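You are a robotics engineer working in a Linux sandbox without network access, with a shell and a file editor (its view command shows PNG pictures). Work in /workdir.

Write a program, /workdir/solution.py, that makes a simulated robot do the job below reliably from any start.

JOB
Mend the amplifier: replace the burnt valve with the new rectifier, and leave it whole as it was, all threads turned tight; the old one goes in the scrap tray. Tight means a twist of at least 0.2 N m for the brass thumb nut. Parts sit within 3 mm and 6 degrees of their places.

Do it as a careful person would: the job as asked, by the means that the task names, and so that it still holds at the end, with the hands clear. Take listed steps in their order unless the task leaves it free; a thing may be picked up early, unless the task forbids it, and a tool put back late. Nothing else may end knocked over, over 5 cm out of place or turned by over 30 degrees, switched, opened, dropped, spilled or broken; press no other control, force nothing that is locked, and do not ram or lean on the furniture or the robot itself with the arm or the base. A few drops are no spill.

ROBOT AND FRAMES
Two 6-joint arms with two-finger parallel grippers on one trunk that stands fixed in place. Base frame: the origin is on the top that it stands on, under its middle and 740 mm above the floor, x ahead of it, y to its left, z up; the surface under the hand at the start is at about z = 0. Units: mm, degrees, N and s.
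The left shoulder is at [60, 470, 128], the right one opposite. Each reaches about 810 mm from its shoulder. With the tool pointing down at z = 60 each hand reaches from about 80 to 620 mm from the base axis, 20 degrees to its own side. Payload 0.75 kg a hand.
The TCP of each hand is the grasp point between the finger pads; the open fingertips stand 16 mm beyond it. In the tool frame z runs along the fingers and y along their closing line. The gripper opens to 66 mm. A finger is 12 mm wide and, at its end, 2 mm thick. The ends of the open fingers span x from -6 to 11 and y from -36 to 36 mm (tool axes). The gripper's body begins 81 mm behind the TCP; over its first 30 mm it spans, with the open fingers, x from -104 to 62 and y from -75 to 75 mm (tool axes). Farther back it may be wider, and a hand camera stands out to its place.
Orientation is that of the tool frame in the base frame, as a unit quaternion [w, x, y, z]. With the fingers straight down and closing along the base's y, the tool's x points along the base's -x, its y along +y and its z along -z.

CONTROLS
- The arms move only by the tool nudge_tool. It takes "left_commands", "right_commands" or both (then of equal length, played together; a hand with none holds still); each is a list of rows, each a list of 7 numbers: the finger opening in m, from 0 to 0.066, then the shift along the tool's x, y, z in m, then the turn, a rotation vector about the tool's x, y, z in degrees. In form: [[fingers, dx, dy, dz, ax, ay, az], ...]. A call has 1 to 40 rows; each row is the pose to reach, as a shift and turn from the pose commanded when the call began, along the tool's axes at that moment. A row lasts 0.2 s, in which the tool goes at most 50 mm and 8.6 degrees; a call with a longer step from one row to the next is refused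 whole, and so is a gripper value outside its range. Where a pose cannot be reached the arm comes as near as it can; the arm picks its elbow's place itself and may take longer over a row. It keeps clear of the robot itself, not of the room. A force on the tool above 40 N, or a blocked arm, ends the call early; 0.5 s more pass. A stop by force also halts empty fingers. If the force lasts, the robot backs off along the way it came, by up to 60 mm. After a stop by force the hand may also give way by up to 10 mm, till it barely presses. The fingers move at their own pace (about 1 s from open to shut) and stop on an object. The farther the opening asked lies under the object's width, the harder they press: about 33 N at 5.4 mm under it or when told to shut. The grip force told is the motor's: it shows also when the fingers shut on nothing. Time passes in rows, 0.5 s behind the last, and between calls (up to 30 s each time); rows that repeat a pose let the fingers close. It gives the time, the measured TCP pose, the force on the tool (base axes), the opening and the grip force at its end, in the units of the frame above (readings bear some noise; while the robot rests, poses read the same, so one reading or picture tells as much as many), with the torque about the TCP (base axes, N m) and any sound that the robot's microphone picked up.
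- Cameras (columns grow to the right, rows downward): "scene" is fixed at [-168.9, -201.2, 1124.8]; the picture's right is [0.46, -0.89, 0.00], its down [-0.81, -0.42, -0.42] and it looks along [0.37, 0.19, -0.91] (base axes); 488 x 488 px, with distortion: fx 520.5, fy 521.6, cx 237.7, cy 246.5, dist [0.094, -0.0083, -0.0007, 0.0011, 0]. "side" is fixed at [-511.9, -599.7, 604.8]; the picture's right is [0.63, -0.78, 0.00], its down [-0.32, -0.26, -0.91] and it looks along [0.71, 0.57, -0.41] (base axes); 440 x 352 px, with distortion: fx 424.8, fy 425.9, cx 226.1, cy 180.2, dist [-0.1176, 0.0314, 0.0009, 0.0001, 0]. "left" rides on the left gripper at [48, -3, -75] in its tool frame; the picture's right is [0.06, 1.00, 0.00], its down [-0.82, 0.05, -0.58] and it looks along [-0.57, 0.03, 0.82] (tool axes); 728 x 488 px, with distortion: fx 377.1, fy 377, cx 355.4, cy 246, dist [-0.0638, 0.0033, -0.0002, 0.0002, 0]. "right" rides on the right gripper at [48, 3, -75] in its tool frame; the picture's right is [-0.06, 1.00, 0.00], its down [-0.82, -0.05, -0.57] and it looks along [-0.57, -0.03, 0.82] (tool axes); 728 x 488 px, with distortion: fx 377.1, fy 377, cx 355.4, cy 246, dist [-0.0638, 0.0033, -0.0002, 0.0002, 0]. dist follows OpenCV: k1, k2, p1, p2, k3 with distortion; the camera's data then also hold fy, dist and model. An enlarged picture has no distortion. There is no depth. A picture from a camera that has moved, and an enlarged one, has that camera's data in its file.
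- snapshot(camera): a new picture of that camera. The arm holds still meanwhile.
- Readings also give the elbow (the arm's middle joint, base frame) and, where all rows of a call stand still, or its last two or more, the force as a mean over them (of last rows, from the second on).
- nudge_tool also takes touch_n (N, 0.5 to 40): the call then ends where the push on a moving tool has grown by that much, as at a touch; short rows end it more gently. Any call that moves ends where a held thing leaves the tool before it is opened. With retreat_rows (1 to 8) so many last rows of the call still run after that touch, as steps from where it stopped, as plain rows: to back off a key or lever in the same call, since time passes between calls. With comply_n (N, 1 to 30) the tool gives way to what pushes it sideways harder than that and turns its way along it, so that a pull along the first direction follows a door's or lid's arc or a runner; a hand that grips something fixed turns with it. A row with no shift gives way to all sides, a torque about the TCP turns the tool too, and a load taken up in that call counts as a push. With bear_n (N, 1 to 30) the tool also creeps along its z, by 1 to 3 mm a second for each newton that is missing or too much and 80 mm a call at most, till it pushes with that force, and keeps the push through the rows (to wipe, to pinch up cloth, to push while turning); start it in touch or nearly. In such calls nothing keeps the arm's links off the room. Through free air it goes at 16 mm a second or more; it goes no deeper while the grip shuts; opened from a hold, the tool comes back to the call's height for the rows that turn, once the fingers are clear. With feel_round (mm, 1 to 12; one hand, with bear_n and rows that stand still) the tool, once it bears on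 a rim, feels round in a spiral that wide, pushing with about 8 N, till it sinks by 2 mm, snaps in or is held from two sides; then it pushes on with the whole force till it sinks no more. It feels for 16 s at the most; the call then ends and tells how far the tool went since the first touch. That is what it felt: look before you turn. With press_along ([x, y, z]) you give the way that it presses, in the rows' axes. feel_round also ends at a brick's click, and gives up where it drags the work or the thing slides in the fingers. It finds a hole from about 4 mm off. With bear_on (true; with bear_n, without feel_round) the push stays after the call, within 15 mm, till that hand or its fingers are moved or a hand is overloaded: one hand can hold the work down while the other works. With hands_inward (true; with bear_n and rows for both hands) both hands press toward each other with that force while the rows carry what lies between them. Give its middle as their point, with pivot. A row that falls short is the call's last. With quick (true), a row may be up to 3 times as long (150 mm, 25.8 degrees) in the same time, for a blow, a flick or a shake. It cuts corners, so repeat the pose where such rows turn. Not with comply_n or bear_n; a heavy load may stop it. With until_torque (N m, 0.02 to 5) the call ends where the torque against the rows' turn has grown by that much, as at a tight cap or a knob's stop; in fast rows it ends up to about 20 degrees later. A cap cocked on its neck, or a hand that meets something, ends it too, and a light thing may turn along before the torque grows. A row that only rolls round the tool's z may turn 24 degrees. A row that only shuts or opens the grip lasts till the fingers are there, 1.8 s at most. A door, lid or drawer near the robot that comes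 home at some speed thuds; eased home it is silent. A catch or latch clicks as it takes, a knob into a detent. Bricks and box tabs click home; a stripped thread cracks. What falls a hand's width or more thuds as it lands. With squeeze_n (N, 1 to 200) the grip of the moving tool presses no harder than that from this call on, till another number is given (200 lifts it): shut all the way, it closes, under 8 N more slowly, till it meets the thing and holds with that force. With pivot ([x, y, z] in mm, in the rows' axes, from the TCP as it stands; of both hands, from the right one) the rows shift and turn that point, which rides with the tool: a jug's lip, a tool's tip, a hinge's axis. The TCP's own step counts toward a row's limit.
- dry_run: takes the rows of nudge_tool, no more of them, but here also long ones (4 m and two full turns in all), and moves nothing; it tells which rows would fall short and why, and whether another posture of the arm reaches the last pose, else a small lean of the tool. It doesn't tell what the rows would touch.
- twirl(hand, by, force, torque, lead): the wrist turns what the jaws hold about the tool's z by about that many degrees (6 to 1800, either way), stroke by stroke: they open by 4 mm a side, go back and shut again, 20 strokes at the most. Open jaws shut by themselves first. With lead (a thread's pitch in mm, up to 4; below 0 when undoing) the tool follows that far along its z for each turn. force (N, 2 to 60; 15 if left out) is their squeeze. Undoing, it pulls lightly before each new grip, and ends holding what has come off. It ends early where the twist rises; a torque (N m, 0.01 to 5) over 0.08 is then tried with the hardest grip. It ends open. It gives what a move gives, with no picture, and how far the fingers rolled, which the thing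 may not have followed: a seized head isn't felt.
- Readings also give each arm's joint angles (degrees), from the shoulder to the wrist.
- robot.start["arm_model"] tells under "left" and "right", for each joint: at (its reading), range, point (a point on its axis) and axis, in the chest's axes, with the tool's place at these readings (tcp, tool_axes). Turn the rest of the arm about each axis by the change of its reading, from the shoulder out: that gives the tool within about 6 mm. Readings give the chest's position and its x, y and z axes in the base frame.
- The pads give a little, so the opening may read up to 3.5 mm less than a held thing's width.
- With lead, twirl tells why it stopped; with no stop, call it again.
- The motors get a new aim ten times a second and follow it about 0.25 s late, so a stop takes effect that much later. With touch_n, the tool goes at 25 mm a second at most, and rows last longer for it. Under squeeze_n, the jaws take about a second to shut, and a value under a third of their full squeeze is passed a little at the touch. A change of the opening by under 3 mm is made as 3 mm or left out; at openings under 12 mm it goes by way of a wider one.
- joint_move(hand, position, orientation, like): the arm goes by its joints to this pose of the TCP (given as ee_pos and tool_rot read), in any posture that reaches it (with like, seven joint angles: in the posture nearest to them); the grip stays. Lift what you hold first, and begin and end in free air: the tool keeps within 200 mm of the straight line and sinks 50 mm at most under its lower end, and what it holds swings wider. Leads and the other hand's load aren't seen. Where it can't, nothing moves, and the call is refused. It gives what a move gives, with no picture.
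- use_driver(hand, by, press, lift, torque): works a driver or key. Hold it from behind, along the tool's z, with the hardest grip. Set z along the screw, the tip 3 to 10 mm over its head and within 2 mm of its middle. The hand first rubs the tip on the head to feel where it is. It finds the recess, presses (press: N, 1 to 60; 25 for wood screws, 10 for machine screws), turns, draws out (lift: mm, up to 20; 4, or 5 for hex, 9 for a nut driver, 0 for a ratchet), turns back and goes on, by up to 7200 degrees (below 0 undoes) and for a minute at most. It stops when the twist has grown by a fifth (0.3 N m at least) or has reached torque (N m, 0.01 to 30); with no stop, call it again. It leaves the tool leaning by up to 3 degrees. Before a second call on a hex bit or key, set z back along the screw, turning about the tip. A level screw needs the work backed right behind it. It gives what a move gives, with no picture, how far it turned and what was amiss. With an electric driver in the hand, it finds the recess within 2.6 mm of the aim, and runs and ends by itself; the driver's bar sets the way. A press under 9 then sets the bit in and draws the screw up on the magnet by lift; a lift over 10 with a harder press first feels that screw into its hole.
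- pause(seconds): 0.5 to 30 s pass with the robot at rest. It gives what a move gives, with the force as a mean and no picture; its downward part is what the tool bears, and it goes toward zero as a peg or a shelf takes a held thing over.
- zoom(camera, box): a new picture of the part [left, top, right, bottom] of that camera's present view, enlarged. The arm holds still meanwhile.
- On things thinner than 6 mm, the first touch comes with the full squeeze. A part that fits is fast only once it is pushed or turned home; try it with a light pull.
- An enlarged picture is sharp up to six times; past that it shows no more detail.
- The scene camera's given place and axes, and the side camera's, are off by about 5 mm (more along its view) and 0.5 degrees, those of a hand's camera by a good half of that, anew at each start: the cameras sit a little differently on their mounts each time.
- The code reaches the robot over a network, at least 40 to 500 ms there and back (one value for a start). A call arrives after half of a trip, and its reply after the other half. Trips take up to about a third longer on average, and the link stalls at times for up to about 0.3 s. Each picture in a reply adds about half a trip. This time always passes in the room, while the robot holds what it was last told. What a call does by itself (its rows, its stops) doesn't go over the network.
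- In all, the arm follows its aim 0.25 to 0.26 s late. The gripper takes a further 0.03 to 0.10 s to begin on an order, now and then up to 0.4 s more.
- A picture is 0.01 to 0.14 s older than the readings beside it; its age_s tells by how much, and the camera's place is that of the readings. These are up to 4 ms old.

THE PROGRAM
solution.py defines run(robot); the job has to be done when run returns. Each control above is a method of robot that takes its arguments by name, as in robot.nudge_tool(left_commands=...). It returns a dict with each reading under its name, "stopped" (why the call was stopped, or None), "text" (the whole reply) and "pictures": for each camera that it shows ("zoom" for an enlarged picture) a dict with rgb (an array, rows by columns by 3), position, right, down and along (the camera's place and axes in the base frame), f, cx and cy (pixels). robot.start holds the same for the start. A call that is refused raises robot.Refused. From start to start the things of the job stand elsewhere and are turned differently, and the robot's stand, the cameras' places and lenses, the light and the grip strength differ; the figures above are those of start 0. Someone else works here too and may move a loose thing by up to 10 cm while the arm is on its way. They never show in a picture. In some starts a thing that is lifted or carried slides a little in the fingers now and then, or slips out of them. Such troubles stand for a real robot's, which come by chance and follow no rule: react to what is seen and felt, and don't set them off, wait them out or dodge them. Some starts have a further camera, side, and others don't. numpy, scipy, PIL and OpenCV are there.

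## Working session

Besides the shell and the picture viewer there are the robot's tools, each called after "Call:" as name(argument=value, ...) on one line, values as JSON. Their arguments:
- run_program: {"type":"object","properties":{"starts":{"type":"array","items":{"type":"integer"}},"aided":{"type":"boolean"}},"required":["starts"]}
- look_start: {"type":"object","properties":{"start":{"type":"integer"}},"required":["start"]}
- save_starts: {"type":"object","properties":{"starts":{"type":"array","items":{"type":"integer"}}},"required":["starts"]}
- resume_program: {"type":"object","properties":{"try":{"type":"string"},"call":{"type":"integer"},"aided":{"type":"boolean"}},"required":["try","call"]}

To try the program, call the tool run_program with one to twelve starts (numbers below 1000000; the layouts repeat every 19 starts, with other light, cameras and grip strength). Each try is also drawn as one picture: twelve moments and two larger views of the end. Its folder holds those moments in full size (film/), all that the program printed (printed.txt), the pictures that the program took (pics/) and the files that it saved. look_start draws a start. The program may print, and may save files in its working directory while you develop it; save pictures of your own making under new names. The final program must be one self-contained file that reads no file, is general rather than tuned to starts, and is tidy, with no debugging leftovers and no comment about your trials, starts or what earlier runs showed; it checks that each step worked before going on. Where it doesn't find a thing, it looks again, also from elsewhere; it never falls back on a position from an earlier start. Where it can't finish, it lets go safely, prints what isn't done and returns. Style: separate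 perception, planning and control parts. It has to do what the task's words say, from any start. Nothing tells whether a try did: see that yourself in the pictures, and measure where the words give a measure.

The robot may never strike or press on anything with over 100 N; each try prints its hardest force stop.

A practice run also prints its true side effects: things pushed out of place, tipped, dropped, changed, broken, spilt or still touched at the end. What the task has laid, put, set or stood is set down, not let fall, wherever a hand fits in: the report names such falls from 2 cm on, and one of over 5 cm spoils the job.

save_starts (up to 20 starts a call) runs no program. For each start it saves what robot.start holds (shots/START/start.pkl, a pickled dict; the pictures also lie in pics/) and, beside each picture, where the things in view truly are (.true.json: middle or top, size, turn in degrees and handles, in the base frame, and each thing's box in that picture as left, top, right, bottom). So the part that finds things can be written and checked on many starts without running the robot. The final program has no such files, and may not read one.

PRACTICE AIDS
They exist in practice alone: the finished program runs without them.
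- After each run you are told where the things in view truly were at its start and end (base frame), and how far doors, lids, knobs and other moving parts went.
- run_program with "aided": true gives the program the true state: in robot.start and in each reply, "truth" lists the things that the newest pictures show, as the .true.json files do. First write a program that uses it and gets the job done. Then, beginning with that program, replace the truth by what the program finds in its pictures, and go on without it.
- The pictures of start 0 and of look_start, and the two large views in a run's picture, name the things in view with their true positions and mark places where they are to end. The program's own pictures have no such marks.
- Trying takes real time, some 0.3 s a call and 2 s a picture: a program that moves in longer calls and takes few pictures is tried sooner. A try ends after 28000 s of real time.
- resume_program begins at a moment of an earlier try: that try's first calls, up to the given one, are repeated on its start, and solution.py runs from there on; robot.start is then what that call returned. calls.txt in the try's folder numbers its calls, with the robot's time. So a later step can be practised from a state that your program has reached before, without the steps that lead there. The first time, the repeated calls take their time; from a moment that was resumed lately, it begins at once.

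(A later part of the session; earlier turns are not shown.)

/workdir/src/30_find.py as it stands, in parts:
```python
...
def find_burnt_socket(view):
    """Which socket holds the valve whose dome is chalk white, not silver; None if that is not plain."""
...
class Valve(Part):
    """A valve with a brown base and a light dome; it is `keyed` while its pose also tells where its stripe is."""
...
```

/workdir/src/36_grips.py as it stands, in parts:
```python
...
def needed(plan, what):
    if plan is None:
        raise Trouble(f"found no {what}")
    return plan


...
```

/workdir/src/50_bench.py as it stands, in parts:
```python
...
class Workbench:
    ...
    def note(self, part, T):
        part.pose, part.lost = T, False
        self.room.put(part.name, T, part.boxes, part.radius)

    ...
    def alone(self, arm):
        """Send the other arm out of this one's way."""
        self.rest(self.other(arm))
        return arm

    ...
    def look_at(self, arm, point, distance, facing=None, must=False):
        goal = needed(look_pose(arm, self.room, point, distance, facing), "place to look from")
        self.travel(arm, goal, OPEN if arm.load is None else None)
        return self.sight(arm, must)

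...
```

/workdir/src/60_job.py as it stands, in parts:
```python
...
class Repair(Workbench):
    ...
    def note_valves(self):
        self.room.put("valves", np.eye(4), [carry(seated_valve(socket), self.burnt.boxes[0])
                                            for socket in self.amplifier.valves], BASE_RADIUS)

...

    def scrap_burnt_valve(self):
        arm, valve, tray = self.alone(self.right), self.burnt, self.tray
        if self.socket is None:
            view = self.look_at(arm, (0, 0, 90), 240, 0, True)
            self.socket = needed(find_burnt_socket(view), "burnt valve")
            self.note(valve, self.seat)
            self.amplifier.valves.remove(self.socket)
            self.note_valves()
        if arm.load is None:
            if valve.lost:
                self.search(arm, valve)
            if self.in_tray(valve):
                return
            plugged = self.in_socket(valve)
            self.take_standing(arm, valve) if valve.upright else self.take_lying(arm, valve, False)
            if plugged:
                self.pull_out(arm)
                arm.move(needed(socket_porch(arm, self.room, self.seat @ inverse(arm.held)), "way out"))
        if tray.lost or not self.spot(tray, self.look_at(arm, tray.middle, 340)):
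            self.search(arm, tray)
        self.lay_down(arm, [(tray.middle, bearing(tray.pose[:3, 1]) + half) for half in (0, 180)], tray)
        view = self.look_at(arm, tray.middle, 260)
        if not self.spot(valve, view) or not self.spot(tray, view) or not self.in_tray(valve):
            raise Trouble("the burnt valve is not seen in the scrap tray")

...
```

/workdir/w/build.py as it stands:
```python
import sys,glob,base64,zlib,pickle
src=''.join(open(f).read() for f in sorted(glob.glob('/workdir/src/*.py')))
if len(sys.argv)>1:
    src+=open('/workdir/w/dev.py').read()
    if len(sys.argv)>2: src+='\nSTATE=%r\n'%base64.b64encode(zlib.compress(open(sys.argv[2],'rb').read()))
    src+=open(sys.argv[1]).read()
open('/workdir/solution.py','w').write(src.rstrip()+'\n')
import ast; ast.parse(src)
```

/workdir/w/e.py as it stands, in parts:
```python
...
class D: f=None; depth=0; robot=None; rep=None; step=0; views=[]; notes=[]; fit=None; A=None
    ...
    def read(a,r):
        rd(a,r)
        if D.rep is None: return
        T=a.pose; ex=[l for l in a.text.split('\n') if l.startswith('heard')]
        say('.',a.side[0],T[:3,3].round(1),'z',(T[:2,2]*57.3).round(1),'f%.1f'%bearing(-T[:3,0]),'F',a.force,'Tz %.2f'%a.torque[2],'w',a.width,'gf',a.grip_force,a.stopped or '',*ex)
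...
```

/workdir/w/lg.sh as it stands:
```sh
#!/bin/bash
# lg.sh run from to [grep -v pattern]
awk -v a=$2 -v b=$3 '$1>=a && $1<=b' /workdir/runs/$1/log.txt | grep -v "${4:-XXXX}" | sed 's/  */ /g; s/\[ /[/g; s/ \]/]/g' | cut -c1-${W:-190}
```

```bash
cd /workdir; W=250 w/lg.sh 024_start45 495 501 '>travel\|pic \|>rest' | cut -d' ' -f2- | head -12; echo; W=150 w/lg.sh 024_start45 600 642 '>travel\|pic \|>rest\|settle' | cut -d' ' -f2- | tail -42; grep "nut_height ->" runs/024_start45/log.txt | cut -c1-50 | tr -s ' ' | tr '\n' ';'; grep -c ">wrench" runs/024_start45/log.txt; grep -n "^48[34]\|^ *48[34]\|^ *477" runs/024_start45/calls.txt | cut -c1-400
```

```text
495 1180 . r [-0.6 -110.9 75.7] z [0.3 0.9] f104.4 F [-0.5 -2. -0.6] Tz -0.03 w 24.2 gf 32.7 
496 1181 . r [-0.5 -111.2 75.7] z [0.3 0.8] f101.9 F [1.5 3.3 1.] Tz -0.28 w 24.4 gf 33.6 stopped in row 3 (right hand): the torque grew by the amount asked; the commanded pose is now the measured one
497 1182 . r [-0.5 -111.2 75.7] z [0.2 0.9] f102.2 F [1. 2.7 2.3] Tz -0.16 w 24.4 gf 33.3 
498 1183 . r [-0.8 -112. 75.7] z [0.2 0.6] f102.5 F [-1.3 -2.6 -1.3] Tz -0.08 w 31.3 gf 0.0 
499 1184 . r [-0.3 -111.6 75.9] z [0.3 0.7] f104.6 F [-0.3 -1.3 -0.7] Tz -0.11 w 31.3 gf 0.0 
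499 1184 =wrench -> True 
500 1186 . r [-0.6 -111.3 75.9] z [0.2 0.8] f105.0 F [-0.6 0.7 0.] Tz -0.12 w 40.2 gf 0.0 
501 1187 . r [-0.7 -113. 106.] z [0.1 0.3] f104.9 F [0. -0.5 -3.9] Tz 0.02 w 40.2 gf 0.2 
501 1187 #### STEP 9 screw the left thumb nut tight

614 1487 =wrench -> False 
614 1487 >wrench L 19.00 7.50 0.15
615 1488 . l [0.2 111.5 73.7] z [-0.1 -0.2] f-75.5 F [1.3 -0.8 2.7] Tz -0.09 w 31.3 gf 0.1 
616 1490 . l [0.1 111.7 73.1] z [0.1 0.1] f-75.5 F [1.1 -1.9 6.2] Tz 0.02 w 23.2 gf 27.5 
617 1492 . l [0.1 111.9 73.] z [0. 0.2] f-99.2 F [1.4 -0.1 0.8] Tz -0.11 w 23.0 gf 20.8 stopped in row 4 (left hand): the torque grew by the amount a
618 1493 . l [0.1 112. 73.] z [0. 0.2] f-98.9 F [-1. 1.1 -1.4] Tz -0.04 w 23.0 gf 18.9 
619 1494 . l [0.2 112. 73.1] z [0.1 0.2] f-99.0 F [-0.4 0.9 -0.6] Tz -0.02 w 31.1 gf 0.0 
620 1496 . l [-0.1 111.6 73.1] z [-0. 0.] f-75.4 F [0.4 0.8 0.] Tz -0.05 w 31.1 gf 0.2 
620 1496 =wrench -> True 
620 1496 >nut_height L left thumb nut
621 1496 sight L True 0.90/121 moved [0.1 0. 0.1 -0. -0.1 -0.]
622 1496 =nut_height -> 53.06 
622 1496 fits 0.73/52
622 1496 >wrench L 0 2.50 0.33
623 1498 . l [0.5 111.3 73.2] z [0.2 -0.1] f-75.2 F [0.6 -0.9 1.] Tz -0.07 w 24.4 gf 33.0 
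624 1504 . l [0.3 112.1 73.3] z [0. 0.2] f-103.9 F [-0.9 1. 0.3] Tz 0.41 w 22.8 gf 33.0 
625 1505 . l [0.5 112.2 73.4] z [0.1 0.2] f-104.5 F [-0.8 0.5 -0.1] Tz 0.09 w 30.6 gf 0.1 
626 1506 . l [0.5 112.2 73.4] z [0.1 0.1] f-76.1 F [-0.3 0.8 -0.6] Tz -0.09 w 30.6 gf 0.1 
626 1506 =wrench -> False 
626 1506 >wrench L 0 2.50 0.33
627 1507 . l [0.1 112.1 73.4] z [-0. 0.1] f-75.5 F [0.1 2.1 -0.3] Tz -0.01 w 24.4 gf 32.5 
628 1512 . l [0.2 111.3 73.3] z [0. -0.] f-104.3 F [0.3 -2.6 0.4] Tz 0.37 w 22.8 gf 32.4 
629 1514 . l [0.4 111.5 73.3] z [0.1 0.] f-105.0 F [1. -1.8 -0.6] Tz 0.09 w 30.6 gf 0.0 
630 1515 . l [0.4 111.8 73.3] z [0.1 -0.] f-76.0 F [0.4 -1.1 0.] Tz -0.11 w 30.6 gf 0.1 
630 1515 =wrench -> False 
630 1515 >wrench L 0 2.50 0.33
631 1516 . l [0.3 111.8 73.3] z [0.1 -0.] f-75.7 F [0.7 -0.8 0.3] Tz -0.10 w 24.4 gf 33.1 
632 1521 . l [0.4 112.4 73.3] z [0.1 0.2] f-104.6 F [-0.2 0.4 1.8] Tz 0.34 w 22.8 gf 32.4 
633 1522 . l [0.7 112.1 73.3] z [0.2 0.2] f-105.2 F [-0.9 0.4 0.3] Tz 0.12 w 30.6 gf 0.1 
634 1524 . l [0.6 112.2 73.3] z [0.1 -0.] f-75.7 F [0. 1.5 -0.2] Tz -0.04 w 30.6 gf 0.1 
634 1524 =wrench -> False 
634 1524 >wrench L 0 2.50 0.27
635 1525 . l [0.1 112.3 73.3] z [0.2 0.1] f-75.3 F [-0.9 1.6 0.9] Tz -0.16 w 24.4 gf 32.9 
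636 1526 . l [0.1 112.2 73.3] z [0.1 0.2] f-77.5 F [1.7 -1.4 0.2] Tz -0.26 w 24.4 gf 33.2 stopped in row 3 (left hand): the torque grew by the amount
637 1527 . l [0.1 112.3 73.3] z [0.2 0.1] f-77.3 F [1.3 -1.6 0.3] Tz -0.14 w 24.4 gf 32.4 
638 1528 . l [0.2 112.4 73.3] z [0.2 0.2] f-77.0 F [1.3 -0.9 -0.3] Tz -0.08 w 31.5 gf 0.1 
639 1530 . l [0.3 112.3 73.3] z [0.3 0.1] f-75.0 F [0.3 -1.1 0.5] Tz -0.07 w 31.5 gf 0.1 
639 1530 =wrench -> True 
640 1531 . l [0.6 112.1 73.2] z [0.3 0.1] f-75.0 F [1.7 -1.4 0.1] Tz 0.00 w 40.5 gf 0.0 
641 1532 . l [-0.2 112.5 105.5] z [0. 0.5] f-74.9 F [-0.6 0.2 -4.5] Tz 0.05 w 40.5 gf 0.1 
641 1532 >leave 
642 1535 . l [14.5 397.4 346.9] z [0.1 -1.1] f0.6 F [-1. -1.4 -4.2] Tz -0.01 w 40.5 gf 0.2 
 24 52 =nut_height -> 52.39 ; 70 281 =nut_height -> 52.41 ; 364 839 =nut_height -> 58.38 ; 373 905 =nut_height -> 56.60 ; 389 976 =nut_height -> 54.51 ; 394 1006 =nut_height -> 53.03 ; 482 1150 =nut_height -> 51.74 ; 526 1217 =nut_height -> 58.58 ; 534 1286 =nut_height -> 56.79 ; 544 1350 =nut_height -> 54.92 ; 552 1392 =nut_height -> 53.84 ; 622 1496 =nut_height -> 53.06 ;42
477:477 1146.4 s nudge_tool
483:483 1152.0 s nudge_tool
484:484 1157.7 s nudge_tool
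```

```bash
cd /workdir; export OMP_NUM_THREADS=1; python3 - <<'E'
p='src/60_job.py'; s=open(p).read()
s=s.replace('''    def scrap_burnt_valve(self):
        arm, valve, tray = self.alone(self.right), self.burnt, self.tray
        if self.socket is None:
            view = self.look_at(arm, (0, 0, 90), 240, 0, True)
            self.socket = needed(find_burnt_socket(view), "burnt valve")
            self.note(valve, self.seat)
            self.amplifier.valves.remove(self.socket)
            self.note_valves()
''','''    def find_burnt_valve(self, arm):
        views = (self.look_at(arm, (0, 0, 90), 240, facing, True) for facing in (0, 60, 120))
        self.socket = needed(next((k for k in map(find_burnt_socket, views) if k is not None), None), "burnt valve")
        self.note(self.burnt, self.seat)
        self.amplifier.valves.remove(self.socket)
        self.note_valves()

    def scrap_burnt_valve(self):
        arm, valve, tray = self.alone(self.right), self.burnt, self.tray
        if self.socket is None:
            self.find_burnt_valve(arm)
''')
open(p,'w').write(s)
E
for r in runs/02[34]*; do grep -o "w 2[2-7].[0-9] gf [0-9.]*" $r/log.txt | awk '{if($4>m)m=$4}END{printf m" "}'; done; echo; cat > /tmp/a.py <<'E'
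exec(open('/workdir/w/lib.py').read())
for run,no in (('023_start19',24),('023_start26',24),('023_start33',24),('024_start38',24),('024_start39',24),('024_start45',25),('024_start52',24)): print(find_burnt_socket(views(run)[no]),end=' ')
E
python3 /tmp/a.py; python3 w/fake.py 3 | tail -1 | cut -c1-60; python3 w/build.py w/e.py
```

```text
33.5 33.7 33.6 33.5 33.8 33.5 33.7 33.6 
0 0 0 0 0 0 0 3 None OK 0:2c/0p/6s/0cpu 1:17c/9p/21s/1cpu 2:45c/5p/156s/4c
```

Call:
run_program(starts=[57,58,59,60,61,62,63,71], aided=true)

```text
start 57: the program ran to its end; ended at 986 s after 424 calls; force stops 0; side effects: none; picture: runs/025_start57/film.png
truly, at the start (base frame, mm): valve cage middle [165.0, -40.0, 103.0], turned -90.0 degrees; output valve middle [165.0, 6.0, 99.0], turned -90.0 degrees; output valve middle [165.0, -86.0, 99.0], turned -90.0 degrees; rectifier middle [88.0, 211.0, 14.0], turned -136.0 degrees; brass thumb nut middle [165.0, 72.0, 60.0], turned -90.0 degrees; brass thumb nut middle [165.0, -152.0, 60.0], turned -90.0 degrees; burnt valve middle [165.0, -40.0, 99.0], turned -90.0 degrees; amp scrap top [265.0, -320.0, 4.0], turned -90.0 degrees; scrap tray middle [265.0, -320.0, 15.0], turned -90.0 degrees; amplifier chassis middle [205.0, -40.0, 56.0], turned -90.0 degrees; leaflet middle [402.0, 215.0, 133.0], turned -90.0 degrees; valve stand middle [235.0, 190.0, 9.0], turned -90.0 degrees
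truly, at the end (base frame, mm): valve cage middle [164.0, -39.0, 103.0], turned -90.0 degrees; output valve middle [165.0, 6.0, 99.0], turned -90.0 degrees; output valve middle [165.0, -86.0, 99.0], turned -90.0 degrees; rectifier middle [165.0, -40.0, 99.0], turned -90.0 degrees; brass thumb nut middle [240.0, 272.0, 7.0], turned 22.0 degrees; brass thumb nut middle [166.0, -163.0, 62.0], turned 36.0 degrees; burnt valve middle [268.0, -317.0, 18.0], turned -3.0 degrees; amp scrap top [265.0, -320.0, 4.0], turned -90.0 degrees; scrap tray middle [265.0, -320.0, 15.0], turned -90.0 degrees; leaflet middle [402.0, 215.0, 133.0], turned -90.0 degrees; valve stand middle [235.0, 190.0, 9.0], turned -90.0 degrees; valve socket carton middle [515.0, -500.0, 40.0], turned -94.0 degrees
379: the right thumb nut is not on its stud @put_nut_on>screw_down>nut_height
409: found no grip for the nut @put_nut_on>take_nut>approach>needed
413: found no grip for the nut @put_nut_on>take_nut>approach>needed
417: found no grip for the nut @put_nut_on>take_nut>approach>needed
420: found no grip for the nut @put_nut_on>take_nut>approach>needed
STOPPED in screw the right thumb nut tight : found no grip for the nut
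calls 424 pics 74 clock 986.2

start 58: the program ran to its end; ended at 1823 s after 819 calls; force stops 0; side effects: none; picture: runs/025_start58/film.png
truly, at the start (base frame, mm): valve cage middle [115.0, 60.0, 103.0], turned -90.0 degrees; output valve middle [115.0, 106.0, 99.0], turned -90.0 degrees; output valve middle [115.0, 14.0, 99.0], turned -90.0 degrees; rectifier middle [-26.0, 171.0, 14.0], turned 85.0 degrees; brass thumb nut middle [115.0, 172.0, 60.0], turned -90.0 degrees; brass thumb nut middle [115.0, -52.0, 60.0], turned -90.0 degrees; burnt valve middle [115.0, 60.0, 99.0], turned -90.0 degrees; amp scrap top [215.0, -220.0, 4.0], turned -90.0 degrees; amplifier chassis middle [155.0, 60.0, 56.0], turned -90.0 degrees; scrap tray middle [215.0, -220.0, 15.0], turned -90.0 degrees; valve stand middle [185.0, 290.0, 9.0], turned -90.0 degrees; leaflet middle [367.0, 414.0, 133.0], turned -87.0 degrees; valve socket carton middle [465.0, -400.0, 40.0], turned -94.0 degrees
truly, at the end (base frame, mm): valve cage middle [114.0, 61.0, 103.0], turned -90.0 degrees; output valve middle [115.0, 106.0, 99.0], turned -90.0 degrees; output valve middle [115.0, 14.0, 99.0], turned -90.0 degrees; rectifier middle [115.0, 60.0, 99.0], turned -90.0 degrees; brass thumb nut middle [115.0, 172.0, 59.0], turned 10.0 degrees; brass thumb nut middle [115.0, -52.0, 59.0], turned 6.0 degrees; burnt valve middle [216.0, -219.0, 18.0], turned -5.0 degrees; amp scrap top [215.0, -220.0, 4.0], turned -90.0 degrees; leaflet middle [367.0, 414.0, 133.0], turned -87.0 degrees; valve stand middle [185.0, 290.0, 9.0], turned -90.0 degrees; valve socket carton middle [465.0, -400.0, 40.0], turned -94.0 degrees; scrap tray middle [215.0, -220.0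, 15.0], turned -90.0 degrees
399: the rectifier does not go into its socket @put_rectifier_in>plug_in
489: the valve cage has slipped out of the fingers @put_cage_on>travel>follow>send>command
ALL STEPS DONE
calls 819 pics 109 clock 1823.0

start 59: the program ran to its end; ended at 1659 s after 732 calls; force stops 0; side effects: none; picture: runs/025_start59/film.png
truly, at the start (base frame, mm): valve cage middle [115.0, 10.0, 103.0], turned -90.0 degrees; output valve middle [115.0, -36.0, 99.0], turned -90.0 degrees; rectifier middle [100.0, 218.0, 14.0], turned 23.0 degrees; brass thumb nut middle [115.0, 122.0, 60.0], turned -90.0 degrees; brass thumb nut middle [115.0, -102.0, 60.0], turned -90.0 degrees; burnt valve middle [115.0, 10.0, 99.0], turned -90.0 degrees; amp scrap top [215.0, -270.0, 4.0], turned -90.0 degrees; scrap tray middle [215.0, -270.0, 15.0], turned -90.0 degrees; leaflet middle [396.0, 244.0, 133.0], turned -86.0 degrees; amplifier chassis middle [155.0, 10.0, 56.0], turned -90.0 degrees; valve socket carton middle [465.0, -450.0, 40.0], turned -94.0 degrees; valve stand middle [185.0, 240.0, 9.0], turned -90.0 degrees
truly, at the end (base frame, mm): valve cage middle [115.0, 10.0, 103.0], turned -90.0 degrees; output valve middle [115.0, 56.0, 99.0], turned -90.0 degrees; output valve middle [115.0, -36.0, 99.0], turned -90.0 degrees; rectifier middle [115.0, 10.0, 99.0], turned -90.0 degrees; brass thumb nut middle [115.0, 122.0, 59.0], turned 5.0 degrees; brass thumb nut middle [115.0, -102.0, 59.0], turned -66.0 degrees; burnt valve middle [215.0, -266.0, 18.0], turned -2.0 degrees; amp scrap top [215.0, -270.0, 4.0], turned -90.0 degrees; leaflet middle [396.0, 244.0, 133.0], turned -86.0 degrees; scrap tray middle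 [215.0, -270.0, 15.0], turned -90.0 degrees; valve socket carton middle [465.0, -450.0, 40.0], turned -94.0 degrees; valve stand middle [185.0, 240.0, 9.0], turned -90.0 degrees
ALL STEPS DONE
calls 732 pics 107 clock 1658.7

start 60: the program ran to its end; ended at 761 s after 263 calls; force stops 0; side effects: none; picture: runs/025_start60/film.png
truly, at the start (base frame, mm): valve cage middle [165.0, 60.0, 103.0], turned -90.0 degrees; output valve middle [165.0, 106.0, 99.0], turned -90.0 degrees; output valve middle [165.0, 14.0, 99.0], turned -90.0 degrees; rectifier middle [235.0, 391.0, 14.0], turned -64.0 degrees; brass thumb nut middle [165.0, 172.0, 60.0], turned -90.0 degrees; brass thumb nut middle [165.0, -52.0, 60.0], turned -90.0 degrees; burnt valve middle [165.0, 60.0, 99.0], turned -90.0 degrees; amp scrap top [265.0, -220.0, 4.0], turned -90.0 degrees; amplifier chassis middle [205.0, 60.0, 56.0], turned -90.0 degrees; valve stand middle [235.0, 290.0, 9.0], turned -90.0 degrees; leaflet middle [449.0, 383.0, 133.0], turned -99.0 degrees; valve socket carton middle [515.0, -400.0, 40.0], turned -94.0 degrees; scrap tray middle [265.0, -220.0, 15.0], turned -90.0 degrees; packing slip carton middle [510.0, -730.0, 25.0], turned -86.0 degrees
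truly, at the end (base frame, mm): valve cage middle [-75.0, -193.0, 53.0], turned -60.0 degrees; output valve middle [165.0, 106.0, 99.0], turned -90.0 degrees; output valve middle [165.0, 14.0, 99.0], turned -90.0 degrees; rectifier middle [235.0, 391.0, 14.0], turned -64.0 degrees; brass thumb nut middle [140.0, 272.0, 7.0], turned 23.0 degrees; brass thumb nut middle [115.0, -152.0, 7.0], turned -32.0 degrees; burnt valve middle [265.0, -218.0, 18.0], turned -3.0 degrees; amp scrap top [265.0, -220.0, 4.0], turned -90.0 degrees; leaflet middle [449.0, 383.0, 133.0], turned -99.0 degrees; valve stand middle [235.0, 290.0, 9.0], turned -90.0 degrees; scrap tray middle [265.0, -220.0, 15.0], turned -90.0 degrees; valve socket carton middle [515.0, -400.0, 40.0], turned -94.0 degrees
189: the fingers have missed the rectifier @put_rectifier_in>take_lying>grasp
206: the fingers have missed the rectifier @put_rectifier_in>take_lying>grasp
223: the fingers have missed the rectifier @put_rectifier_in>take_lying>grasp
240: the fingers have missed the rectifier @put_rectifier_in>take_lying>grasp
257: the fingers have missed the rectifier @put_rectifier_in>take_lying>grasp
STOPPED in put the new rectifier in : the fingers have missed the rectifier
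calls 263 pics 37 clock 760.5

start 61: the program ran to its end; ended at 920 s after 424 calls; force stops 0; side effects: none; picture: runs/025_start61/film.png
truly, at the start (base frame, mm): valve cage middle [115.0, -40.0, 103.0], turned -90.0 degrees; output valve middle [115.0, 6.0, 99.0], turned -90.0 degrees; output valve middle [115.0, -86.0, 99.0], turned -90.0 degrees; rectifier middle [203.0, 299.0, 14.0], turned 16.0 degrees; brass thumb nut middle [115.0, 72.0, 60.0], turned -90.0 degrees; brass thumb nut middle [115.0, -152.0, 60.0], turned -90.0 degrees; burnt valve middle [115.0, -40.0, 99.0], turned -90.0 degrees; amp scrap top [215.0, -320.0, 4.0], turned -90.0 degrees; leaflet middle [409.0, 341.0, 133.0], turned -88.0 degrees; scrap tray middle [215.0, -320.0, 15.0], turned -90.0 degrees; valve socket carton middle [465.0, -500.0, 40.0], turned -94.0 degrees; mixed part carton middle [455.0, 760.0, 50.0], turned -93.0 degrees; valve stand middle [185.0, 190.0, 9.0], turned -90.0 degrees; amplifier chassis middle [155.0, -40.0, 56.0], turned -90.0 degrees
truly, at the end (base frame, mm): valve cage middle [-113.0, -239.0, 53.0], turned -91.0 degrees; output valve middle [116.0, 4.0, 99.0], turned -90.0 degrees; output valve middle [115.0, -86.0, 99.0], turned -90.0 degrees; rectifier middle [115.0, -40.0, 99.0], turned -90.0 degrees; brass thumb nut middle [89.0, 171.0, 7.0], turned 23.0 degrees; brass thumb nut middle [40.0, -226.0, 7.0], turned 13.0 degrees; burnt valve middle [216.0, -302.0, 18.0], turned -3.0 degrees; amp scrap top [215.0, -320.0, 4.0], turned -90.0 degrees; leaflet middle [409.0, 341.0, 133.0], turned -88.0 degrees; scrap tray middle [215.0, -320.0, 15.0], turned -90.0 degrees; valve socket carton middle [465.0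, -500.0, 40.0], turned -94.0 degrees; valve stand middle [185.0, 190.0, 9.0], turned -90.0 degrees
341: the left camera does not make out the cage @put_cage_on>lower_cage>watch_cage
357: the left camera does not make out the cage @put_cage_on>lower_cage>watch_cage
371: the left camera does not make out the cage @put_cage_on>lower_cage>watch_cage
385: the left camera does not make out the cage @put_cage_on>lower_cage>watch_cage
399: the left camera does not make out the cage @put_cage_on>lower_cage>watch_cage
STOPPED in put the cage back : the left camera does not make out the cage
calls 424 pics 82 clock 920.2

start 62: the program ran to its end; ended at 1762 s after 708 calls; force stops 0; side effects: none; picture: runs/025_start62/film.png
truly, at the start (base frame, mm): valve cage middle [165.0, 60.0, 103.0], turned -90.0 degrees; output valve middle [165.0, 14.0, 99.0], turned -90.0 degrees; rectifier middle [313.0, 274.0, 14.0], turned 163.0 degrees; brass thumb nut middle [165.0, 172.0, 60.0], turned -90.0 degrees; brass thumb nut middle [165.0, -52.0, 60.0], turned -90.0 degrees; burnt valve middle [165.0, 60.0, 99.0], turned -90.0 degrees; amp scrap top [265.0, -220.0, 4.0], turned -90.0 degrees; amplifier chassis middle [205.0, 60.0, 56.0], turned -90.0 degrees; scrap tray middle [265.0, -220.0, 15.0], turned -90.0 degrees; valve stand middle [235.0, 290.0, 9.0], turned -90.0 degrees; leaflet middle [477.0, 305.0, 133.0], turned -89.0 degrees
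truly, at the end (base frame, mm): valve cage middle [164.0, 61.0, 103.0], turned -90.0 degrees; output valve middle [165.0, 14.0, 99.0], turned -90.0 degrees; rectifier middle [165.0, 60.0, 99.0], turned -90.0 degrees; brass thumb nut middle [165.0, 172.0, 59.0], turned 11.0 degrees; brass thumb nut middle [165.0, -52.0, 59.0], turned -56.0 degrees; burnt valve middle [267.0, -215.0, 18.0], turned -4.0 degrees; amp scrap top [265.0, -220.0, 4.0], turned -90.0 degrees; valve stand middle [235.0, 290.0, 9.0], turned -90.0 degrees; leaflet middle [477.0, 305.0, 133.0], turned -89.0 degrees; scrap tray middle [265.0, -220.0, 15.0], turned -90.0 degrees; valve socket carton middle [515.0, -400.0, 40.0], turned -94.0 degrees
ALL STEPS DONE
calls 708 pics 83 clock 1762.3

start 63: the program ran to its end; ended at 1507 s after 680 calls; force stops 0; side effects: none; picture: runs/025_start63/film.png
truly, at the start (base frame, mm): valve cage middle [165.0, 60.0, 103.0], turned -90.0 degrees; output valve middle [165.0, 106.0, 99.0], turned -90.0 degrees; rectifier middle [237.0, 391.0, 14.0], turned -158.0 degrees; brass thumb nut middle [165.0, 172.0, 60.0], turned -90.0 degrees; brass thumb nut middle [165.0, -52.0, 60.0], turned -90.0 degrees; burnt valve middle [165.0, 60.0, 99.0], turned -90.0 degrees; amp scrap top [265.0, -220.0, 4.0], turned -90.0 degrees; amplifier chassis middle [205.0, 60.0, 56.0], turned -90.0 degrees; scrap tray middle [265.0, -220.0, 15.0], turned -90.0 degrees; valve stand middle [235.0, 290.0, 9.0], turned -90.0 degrees; leaflet middle [430.0, 337.0, 133.0], turned -94.0 degrees
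truly, at the end (base frame, mm): valve cage middle [166.0, 61.0, 103.0], turned -90.0 degrees; output valve middle [165.0, 106.0, 99.0], turned -90.0 degrees; rectifier middle [165.0, 61.0, 99.0], turned -90.0 degrees; brass thumb nut middle [151.0, 322.0, 12.0], turned 102.0 degrees; brass thumb nut middle [165.0, -52.0, 59.0], turned -35.0 degrees; burnt valve middle [267.0, -218.0, 18.0], turned -5.0 degrees; amp scrap top [265.0, -220.0, 4.0], turned -90.0 degrees; leaflet middle [430.0, 337.0, 133.0], turned -94.0 degrees; valve stand middle [235.0, 290.0, 9.0], turned -90.0 degrees; scrap tray middle [265.0, -220.0, 15.0], turned -90.0 degrees; valve socket carton middle [515.0, -400.0, 40.0], turned -94.0 degrees
146: the valve cage has slipped out of the fingers @take_cage_off>lift_cage>move>follow>send>command
524: the left thumb nut has slipped out of the fingers @put_nut_on>start_nut>travel>follow>send>command
556: the left thumb nut is nowhere to be seen @put_nut_on>search
604: the fingers have missed the left thumb nut @put_nut_on>take_nut>grasp
639: the left thumb nut is nowhere to be seen @put_nut_on>search
675: the left thumb nut is nowhere to be seen @put_nut_on>search
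STOPPED in screw the left thumb nut tight : the left thumb nut is nowhere to be seen
calls 680 pics 139 clock 1506.9

start 71: the program ran to its end; ended at 1612 s after 656 calls; force stops 0; side effects: none; picture: runs/025_start71/film.png
truly, at the start (base frame, mm): valve cage middle [115.0, 10.0, 103.0], turned -90.0 degrees; output valve middle [115.0, -36.0, 99.0], turned -90.0 degrees; rectifier middle [215.0, 190.0, 15.0], turned 94.0 degrees; brass thumb nut middle [115.0, 122.0, 60.0], turned -90.0 degrees; brass thumb nut middle [115.0, -102.0, 60.0], turned -90.0 degrees; burnt valve middle [115.0, 10.0, 99.0], turned -90.0 degrees; amp scrap top [215.0, -270.0, 4.0], turned -90.0 degrees; amplifier chassis middle [155.0, 10.0, 56.0], turned -90.0 degrees; leaflet middle [395.0, 260.0, 133.0], turned -93.0 degrees; scrap tray middle [215.0, -270.0, 15.0], turned -90.0 degrees; valve stand middle [185.0, 240.0, 9.0], turned -90.0 degrees; valve socket carton middle [465.0, -450.0, 40.0], turned -94.0 degrees
truly, at the end (base frame, mm): valve cage middle [114.0, 11.0, 103.0], turned -90.0 degrees; output valve middle [115.0, -36.0, 99.0], turned -90.0 degrees; rectifier middle [115.0, 10.0, 99.0], turned -90.0 degrees; brass thumb nut middle [115.0, 122.0, 59.0], turned -37.0 degrees; brass thumb nut middle [115.0, -102.0, 59.0], turned -109.0 degrees; burnt valve middle [213.0, -266.0, 18.0], turned -1.0 degrees; amp scrap top [215.0, -270.0, 4.0], turned -90.0 degrees; leaflet middle [395.0, 260.0, 133.0], turned -93.0 degrees; scrap tray middle [215.0, -270.0, 15.0], turned -90.0 degrees; valve socket carton middle [465.0, -450.0, 40.0], turned -94.0 degrees; valve stand middle [184.0, 242.0, 9.0], turned -88.0 degrees
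ALL STEPS DONE
calls 656 pics 87 clock 1612.0
```

```bash
cd /workdir
cat > w/l.sh <<'E'
#!/bin/bash
W=${W:-150} /workdir/w/lg.sh $1 $2 $3 ">travel\|>rest\|settle\|^ *[0-9]* *[0-9]* *pic ${4:+\|$4}" | cut -d' ' -f2-
E
chmod +x w/l.sh; grep -n "STEP 8" runs/025_start57/log.txt; w/l.sh 025_start57 338 384 | tail -62
```

```text
746: 343   871 #### STEP 8 screw the right thumb nut tight
343 871 >take_nut R right thumb nut
343 871 >approach R right thumb nut 55
343 871 =nut_grip R right thumb nut -> T([-73.3 -187.2 19.8] b-90.0 z[0. 0. -1.]) 
344 874 . r [-72. -187.2 77.1] z [0.6 0.1] f90.2 F [1.9 -0.4 3.2] Tz 0.07 w 44.1 gf 0.2 
345 874 sight R True 0.93/115 moved [0.2 -0. -0.3 -0.1 0. 0.1]
345 874 =spot right thumb nut pic56 -> True mid [-73.2 -186.8 5.9] true [-73. -187. 7.] yaw -16.0 tilt 0 
345 874 fits 1.00/72 1.00/72
345 874 =approach -> T([-73.2 -186.8 19.4] b-90.0 z[0. -0. -1.]) 
346 876 . r [-74.3 -185.8 38.9] z [-0.1 0.1] f90.1 F [1.6 -0.5 2.4] Tz 0.10 w 39.9 gf 0.1 
346 876 >close_in R T([-73.2 -186.8 19.4] b-90.0 z[0. -0. -1.]) 18
347 878 . r [-74.2 -186. 38.] z [-0.1 0.1] f89.9 F [0.2 0. 2.] Tz -0.02 w 39.9 gf 0.0 
348 879 . r [-73.6 -187.6 37.2] z [0.1 -0.2] f90.2 F [0.8 1.9 1.2] Tz 0.05 w 39.9 gf 0.0 
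349 880 . r [-73.6 -187.7 37.1] z [0.1 -0.2] f90.0 F [1.5 -1. 1.6] Tz 0.08 w 39.9 gf 0.1 
350 881 . r [-72.7 -187.6 36.4] z [0.4 -0.2] f89.9 F [1.6 -0.3 0.] Tz 0.04 w 39.9 gf 0.1 
351 882 . r [-73.4 -186.5 36.3] z [0.2 0.] f89.7 F [0.9 -1.4 -0.2] Tz -0.01 w 39.9 gf 0.0 
352 884 . r [-73.7 -187. 20.6] z [0.2 -0.] f90.3 F [-1.2 0.4 3.2] Tz -0.08 w 39.9 gf 0.0 
352 884 >grasp R right thumb nut
353 885 . r [-73.4 -187.1 20.2] z [-0.2 -0.1] f90.4 F [-1.9 -0.4 6.] Tz -0.06 w 23.2 gf 32.6 
354 887 . r [-72.2 -187.2 48.8] z [0.1 -0.] f90.5 F [-0.7 0.8 -4.7] Tz 0.02 w 23.2 gf 33.0 
354 887 >start_nut R right thumb nut
355 892 . r [-1.5 -114.7 105.] z [-0.3 -0.4] f105.0 F [-2.8 -5.1 -1.2] Tz -0.06 w 23.2 gf 33.1 
356 892 sight R True 0.80/108 moved [-0.3 -0.4 -0.1 -0. 0. 0.]
356 892 >check_hold R pic57 ([0. 0. 13.],22)
357 892 =check_hold -> True held T([-1.7 0. 20.9] b-89.7 z[-0.2 0.5 -1.]) at T([-1.5 -113.4 83.8] b14.7 z[-0.2 0.5 1.]) 
357 892 fits 0.76/55 0.76/55 0.76/55 0.76/55 0.22/16 0.44/32 0.76/55 0.56/40
358 894 . r [-0.2 -111. 92.1] z [-0.3 -0.2] f105.2 F [-0.2 0.6 3.1] Tz -0.01 w 23.2 gf 32.8 
359 894 sight R True 0.68/81 moved [0.1 0.1 -0.2 0. -0. 0.]
360 896 . r [2.5 -114.6 85.7] z [0.1 -0.1] f104.9 F [1.6 5.8 0.2] Tz -0.05 w 23.2 gf 33.2 
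361 897 . r [1.3 -114.8 86.] z [0. -0.2] f104.8 F [0.2 -0.4 -5.2] Tz 0.10 w 23.2 gf 33.1 
362 898 . r [0.3 -113.3 87.1] z [-0.2 -0.] f104.6 F [0.4 -1.5 -3.8] Tz 0.05 w 23.2 gf 33.2 
363 899 . r [0.3 -113.1 87.4] z [-0.2 0.] f104.6 F [0.1 -1.3 -4.] Tz 0.03 w 23.2 gf 33.0 
364 900 . r [0.3 -112.9 87.6] z [-0.2 0.1] f104.6 F [0.5 1.1 -4.4] Tz 0.02 w 23.2 gf 33.1 
365 901 . r [0.3 -112.8 88.5] z [-0.2 0.2] f104.8 F [1. 3.5 -3.6] Tz -0.13 w 23.2 gf 32.7 
366 902 . r [1.2 -113.8 88.5] z [0.1 -0.1] f105.0 F [0.8 1.7 -2.8] Tz -0.01 w 23.2 gf 32.6 
367 904 . r [-0. -113.3 88.6] z [0.1 -0.1] f105.0 F [1.7 2.9 -3.8] Tz 0.07 w 23.2 gf 33.4 
367 904 >touch_down R T([0.5 -113.7 79.9] b-75.0 z[-0. 0. -1.]) 4.50 6 1.50
368 905 . r [-0.4 -114. 84.7] z [-0.3 -0.2] f105.1 F [-1. 1.6 2.8] Tz -0.07 w 23.2 gf 33.0 
369 906 . r [0.4 -113.6 82.6] z [-0.1 0.2] f105.0 F [-1. 0.4 1.9] Tz 0.00 w 23.2 gf 32.7 
370 907 . r [1.6 -113.8 82.3] z [0.3 0.1] f104.8 F [1.3 -0.1 6.4] Tz 0.03 w 23.2 gf 33.2 
371 908 . r [1.6 -113.7 82.1] z [0.3 0.3] f104.8 F [0.3 -0.8 13.4] Tz -0.07 w 23.2 gf 32.9 
372 909 . r [1.7 -113.5 82.1] z [0.4 0.5] f104.8 F [-0.2 -1.7 15.9] Tz -0.04 w 23.2 gf 32.8 
373 910 . r [1.5 -113.2 81.7] z [0.4 0.6] f104.8 F [-0.4 -3.8 17.9] Tz 0.00 w 23.2 gf 33.2 
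373 910 =touch_down -> 1.79 
373 910 >let_go R 31.00 T([0. -112. 59.] b0.0 z[0. 0. 1.])
374 911 . r [1.7 -113. 81.7] z [0.5 0.7] f105.0 F [0.2 -0.7 1.3] Tz 0.06 w 22.8 gf 32.8 
375 912 . r [1.7 -113. 81.7] z [0.5 0.7] f105.0 F [0.3 0. 0.6] Tz 0.03 w 23.9 gf 3.6 
376 913 . r [1.8 -113. 81.7] z [0.5 0.7] f105.1 F [0.6 0.2 0.2] Tz 0.00 w 30.8 gf 0.1 
376 913 >screw_down R right thumb nut
377 914 . r [0.1 -111.9 78.8] z [0.4 0.3] f105.1 F [-1. -5.6 -0.6] Tz 0.11 w 30.8 gf 0.0 
377 914 >nut_height R right thumb nut
378 914 sight R True 0.74/89 moved [-0.2 0.5 -0.3 -0.2 0. -0.]
379 914 !! TROUBLE the right thumb nut is not on its stud
379 914 fits 0.12/8
379 914 RECOVER 379: the right thumb nut is not on its stud @put_nut_on>screw_down>nut_height
380 917 . l [67.6 483. 348.6] z [-0.7 -0.7] f-0.1 F [-0.2 0.3 -0.6] Tz -0.01 w 66.1 gf 0.0 
380 917 . r [-0.1 -111.4 78.8] z [0.4 0.1] f105.1 F [-0.5 -5.3 0.6] Tz 0.12 w 30.8 gf 0.1 
381 918 . r [-0.2 -111.4 78.8] z [0.4 0.1] f105.1 F [0.5 1.4 0.2] Tz 0.07 w 30.8 gf 0.0 
382 920 . r [-1. -111.2 79.] z [0.1 0.1] f104.9 F [0.3 0.9 0.6] Tz -0.05 w 40.7 gf 0.0 
383 922 . r [-1.3 -112.3 112.3] z [0. -0.3] f105.0 F [-0.1 0.5 -4.6] Tz -0.02 w 40.7 gf 0.1 
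383 922 >search R right thumb nut
383 922 >look_at R [0. -112. 60.] 330 72.20
384 924 . r [-16.6 -162.5 306.] z [-0.1 0.3] f72.3 F [0.2 0.3 -3.1] Tz 0.06 w 65.7 gf 0.2 
```

```bash
cd /workdir && ls && wc -l src/* && cat w/l.sh && cat w/e.py | head -120
```

```text
pics
runs
shots
solution.py
src
start0
w
   136 src/00_head.py
   343 src/10_vision.py
   152 src/20_models.py
   247 src/30_find.py
   170 src/35_plan.py
   217 src/36_grips.py
   299 src/40_arm.py
   218 src/50_bench.py
   540 src/60_job.py
  2322 total
#!/bin/bash
W=${W:-150} /workdir/w/lg.sh $1 $2 $3 ">travel\|>rest\|settle\|^ *[0-9]* *[0-9]* *pic ${4:+\|$4}" | cut -d' ' -f2-
import sys, traceback, functools
class D: f=None; depth=0; robot=None; rep=None; step=0; views=[]; notes=[]; fit=None; A=None
def say(*a):
    D.f.write('%4d %5.0f '%(D.robot.n,D.robot.clock)+' '*D.depth+' '.join(str(x) for x in a)+'\n'); D.f.flush()
def fmt(x):
    if isinstance(x,Arm): return x.side[0].upper()
    if isinstance(x,Part): return x.name
    if isinstance(x,View): return 'pic%d'%getattr(x,'no',-1)
    if isinstance(x,Fit): return 'fit(%.2f/%d x=%s)'%(x.support,x.count,x.x.round(1))
    if isinstance(x,np.ndarray) and x.shape==(4,4): return 'T(%s b%.1f z%s)'%(x[:3,3].round(1),bearing(x[:3,0]),(x[:3,2]*[57.3,57.3,1]).round(1))
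    if isinstance(x,np.ndarray): return str(x.round(1)) if x.size<8 else 'arr'
    if isinstance(x,(float,np.floating)): return '%.2f'%x
    if isinstance(x,(tuple,list)): return '('+','.join(fmt(v) for v in x)+')' if len(x)<5 else 'list%d'%len(x)
    if callable(x) or isinstance(x,(Room,Mat,Workbench)): return ''
    return str(x)
def keep(tag):
    pickle.dump((D.robot.n,D.robot.truth,D.step,_enc(D.rep,{})),open('st_%04d_%s.pkl'%(D.robot.n,tag),'wb')); pickle.dump(D.views,open('views.pkl','wb'))
def trace(owner,name,enter=True,state=False,after=None):
    f=getattr(owner,name) if owner else globals()[name]
    @functools.wraps(f)
    def g(*a,**k):
        if state: keep(name)
        if enter: say('>'+name,*[fmt(x) for x in a],*['%s=%s'%(n,fmt(x)) for n,x in k.items()])
        D.depth+=1; t=time.process_time()
        try: r=f(*a,**k)
        except Trouble as e:
            if not hasattr(e,'said'): e.said=1; say('!! TROUBLE',e)
            raise
        finally: D.depth-=1
        t=time.process_time()-t
        if after or r is not None or not enter: say('='+name,*([] if enter else [fmt(x) for x in a]),'->',fmt(r),after(*a) if after else '','cpu%.0f'%t if t>3 else '')
        return r
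    setattr(owner,name,g) if owner else globals().__setitem__(name,g)
def truth_of(part):
    n={'left thumb nut':'nut+1','right thumb nut':'nut-1','stand':'valve stand'}.get(part.name,part.name); t=D.robot.truth.get(n)
    if t is None or D.A is None or part.pose is None: return ''
    return 'mid %s true %s yaw %s tilt %s'%(part.middle.round(1),(np.array(t['centre'])-D.A),t['yaw'],t['tilt'])
def instrument():
    for n in 'take_cage set_down lay_down plug_in start_nut screw_down tighten lower_cage find_stripe take_standing take_lying stand_up pull_out take_nut lift_nut search'.split(): trace(Repair,n,state=True)
    for n in 'travel rest look_at approach close_in grasp let_go calibrate nut_height reach_nut unscrew wrench lift_cage watch_cage check_cage leave'.split(): trace(Repair,n)
    trace(Repair,'spot',False,after=lambda s,p,v:truth_of(p))
    trace(Repair,'check_hold',True,after=lambda s,a,*r:'held '+fmt(a.held)+' at '+fmt(a.pose@a.held))
    for n in 'settle touch_down tug strain'.split(): trace(Arm,n)
    for n in 'find_amplifier find_leaflet find_burnt_socket stripe_bearing nut_place cage_grip cage_place socket_grip socket_porch lying_grip standing_place nut_grip'.split(): trace(None,n,False)
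    fe=fit_edges
    def fit_edges2(*a,**k): D.fit=r=fe(*a,**k); D.notes.append('%.2f/%d'%(r.support,r.count)); return r
    globals()['fit_edges']=fit_edges2
    def fits(): r=' '.join(D.notes[-12:]); D.notes=[]; return r
    for cls,n in ((Arm,'sight'),(Arm,'calibrate_mount')):
        def wrap_(f,n):
            def g(a,*r):
                D.notes=[]; T=a.pose@a.mount; ok=f(a,*r); say(n,fmt(a),ok,fits(),'moved',difference(a.pose@a.mount,T).round(1))
                if n=='sight' and D.views[-1]['no']==r[1].no: D.views[-1].update(pose=a.pose@a.mount,hand=a.pose,sighted=ok)
                return ok
            return g
        setattr(cls,n,wrap_(getattr(cls,n),n))
    for n in('spot','check_hold','nut_height','watch_cage'):
        def wrap2(f):
            def g(*a,**k):
                D.notes=[]
                try: return f(*a,**k)
                finally: say('  fits',fits())
            return g
        setattr(Repair,n,wrap2(getattr(Repair,n)))
    av=Arm.view
    def view(a,p):
        v=av(a,p); v.no=D.robot.pics; D.views.append(dict(no=v.no,call=D.robot.n,side=a.side,pose=v.pose,hand=a.pose,width=a.width,load=a.load and a.load.name,held=a.held,pos=np.array(p['position']),f=p['f'],amp=copy.deepcopy(D.rep.amplifier.__dict__),truth=dict(D.robot.truth),parts={q.name:q.pose for q in [D.rep.cage,D.rep.burnt,D.rep.rectifier,D.rep.tray,*D.rep.nuts.values()]})); say('pic',v.no,a.side,'zoom' if p['f']>450 else ''); return v
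    Arm.view=view
    rd=Arm.read; last={}
    def read(a,r):
        rd(a,r)
        if D.rep is None: return
        T=a.pose; ex=[l for l in a.text.split('\n') if l.startswith('heard')]
        say('.',a.side[0],T[:3,3].round(1),'z',(T[:2,2]*57.3).round(1),'f%.1f'%bearing(-T[:3,0]),'F',a.force,'Tz %.2f'%a.torque[2],'w',a.width,'gf',a.grip_force,a.stopped or '',*ex)
    Arm.read=read
    rc=Repair.recover
    def recover(s):
        e=sys.exc_info(); msg='%d: %s @%s'%(D.robot.n,e[1],'>'.join(f.name for f in traceback.extract_tb(e[2]) if f.name not in('g','persist','<lambda>'))); say('RECOVER',msg); print(msg); rc(s); keep('recovered')
    Repair.recover=recover
STOP=globals().get('STOP',99)
def run(robot):
    D.robot=robot=Spy(robot); D.f=open('log.txt','w'); instrument()
    first,rep=restore(robot) if 'STATE' in globals() else (0,Repair(robot))
    D.rep=rep
    if 'valve stand' in robot.truth and 'amplifier chassis' in robot.truth: D.A=np.r_[np.array(robot.truth['amplifier chassis']['centre'][:2])-[40,0],0]
    try:
        for D.step,(name,act) in enumerate(rep.steps()):
            if D.step<first: continue
            if D.step>STOP: return
            say('#### STEP',D.step,name); keep('step%d'%D.step)
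            try: rep.persist(act)
            except Trouble as t: print('STOPPED in',name,':',t); break
        else: print('ALL STEPS DONE')
        rep.leave()
    except Exception:
        say(traceback.format_exc()); print(traceback.format_exc()[-700:])
    finally:
        print('calls',robot.n,'pics',robot.pics,'clock',robot.clock); keep('end')
```

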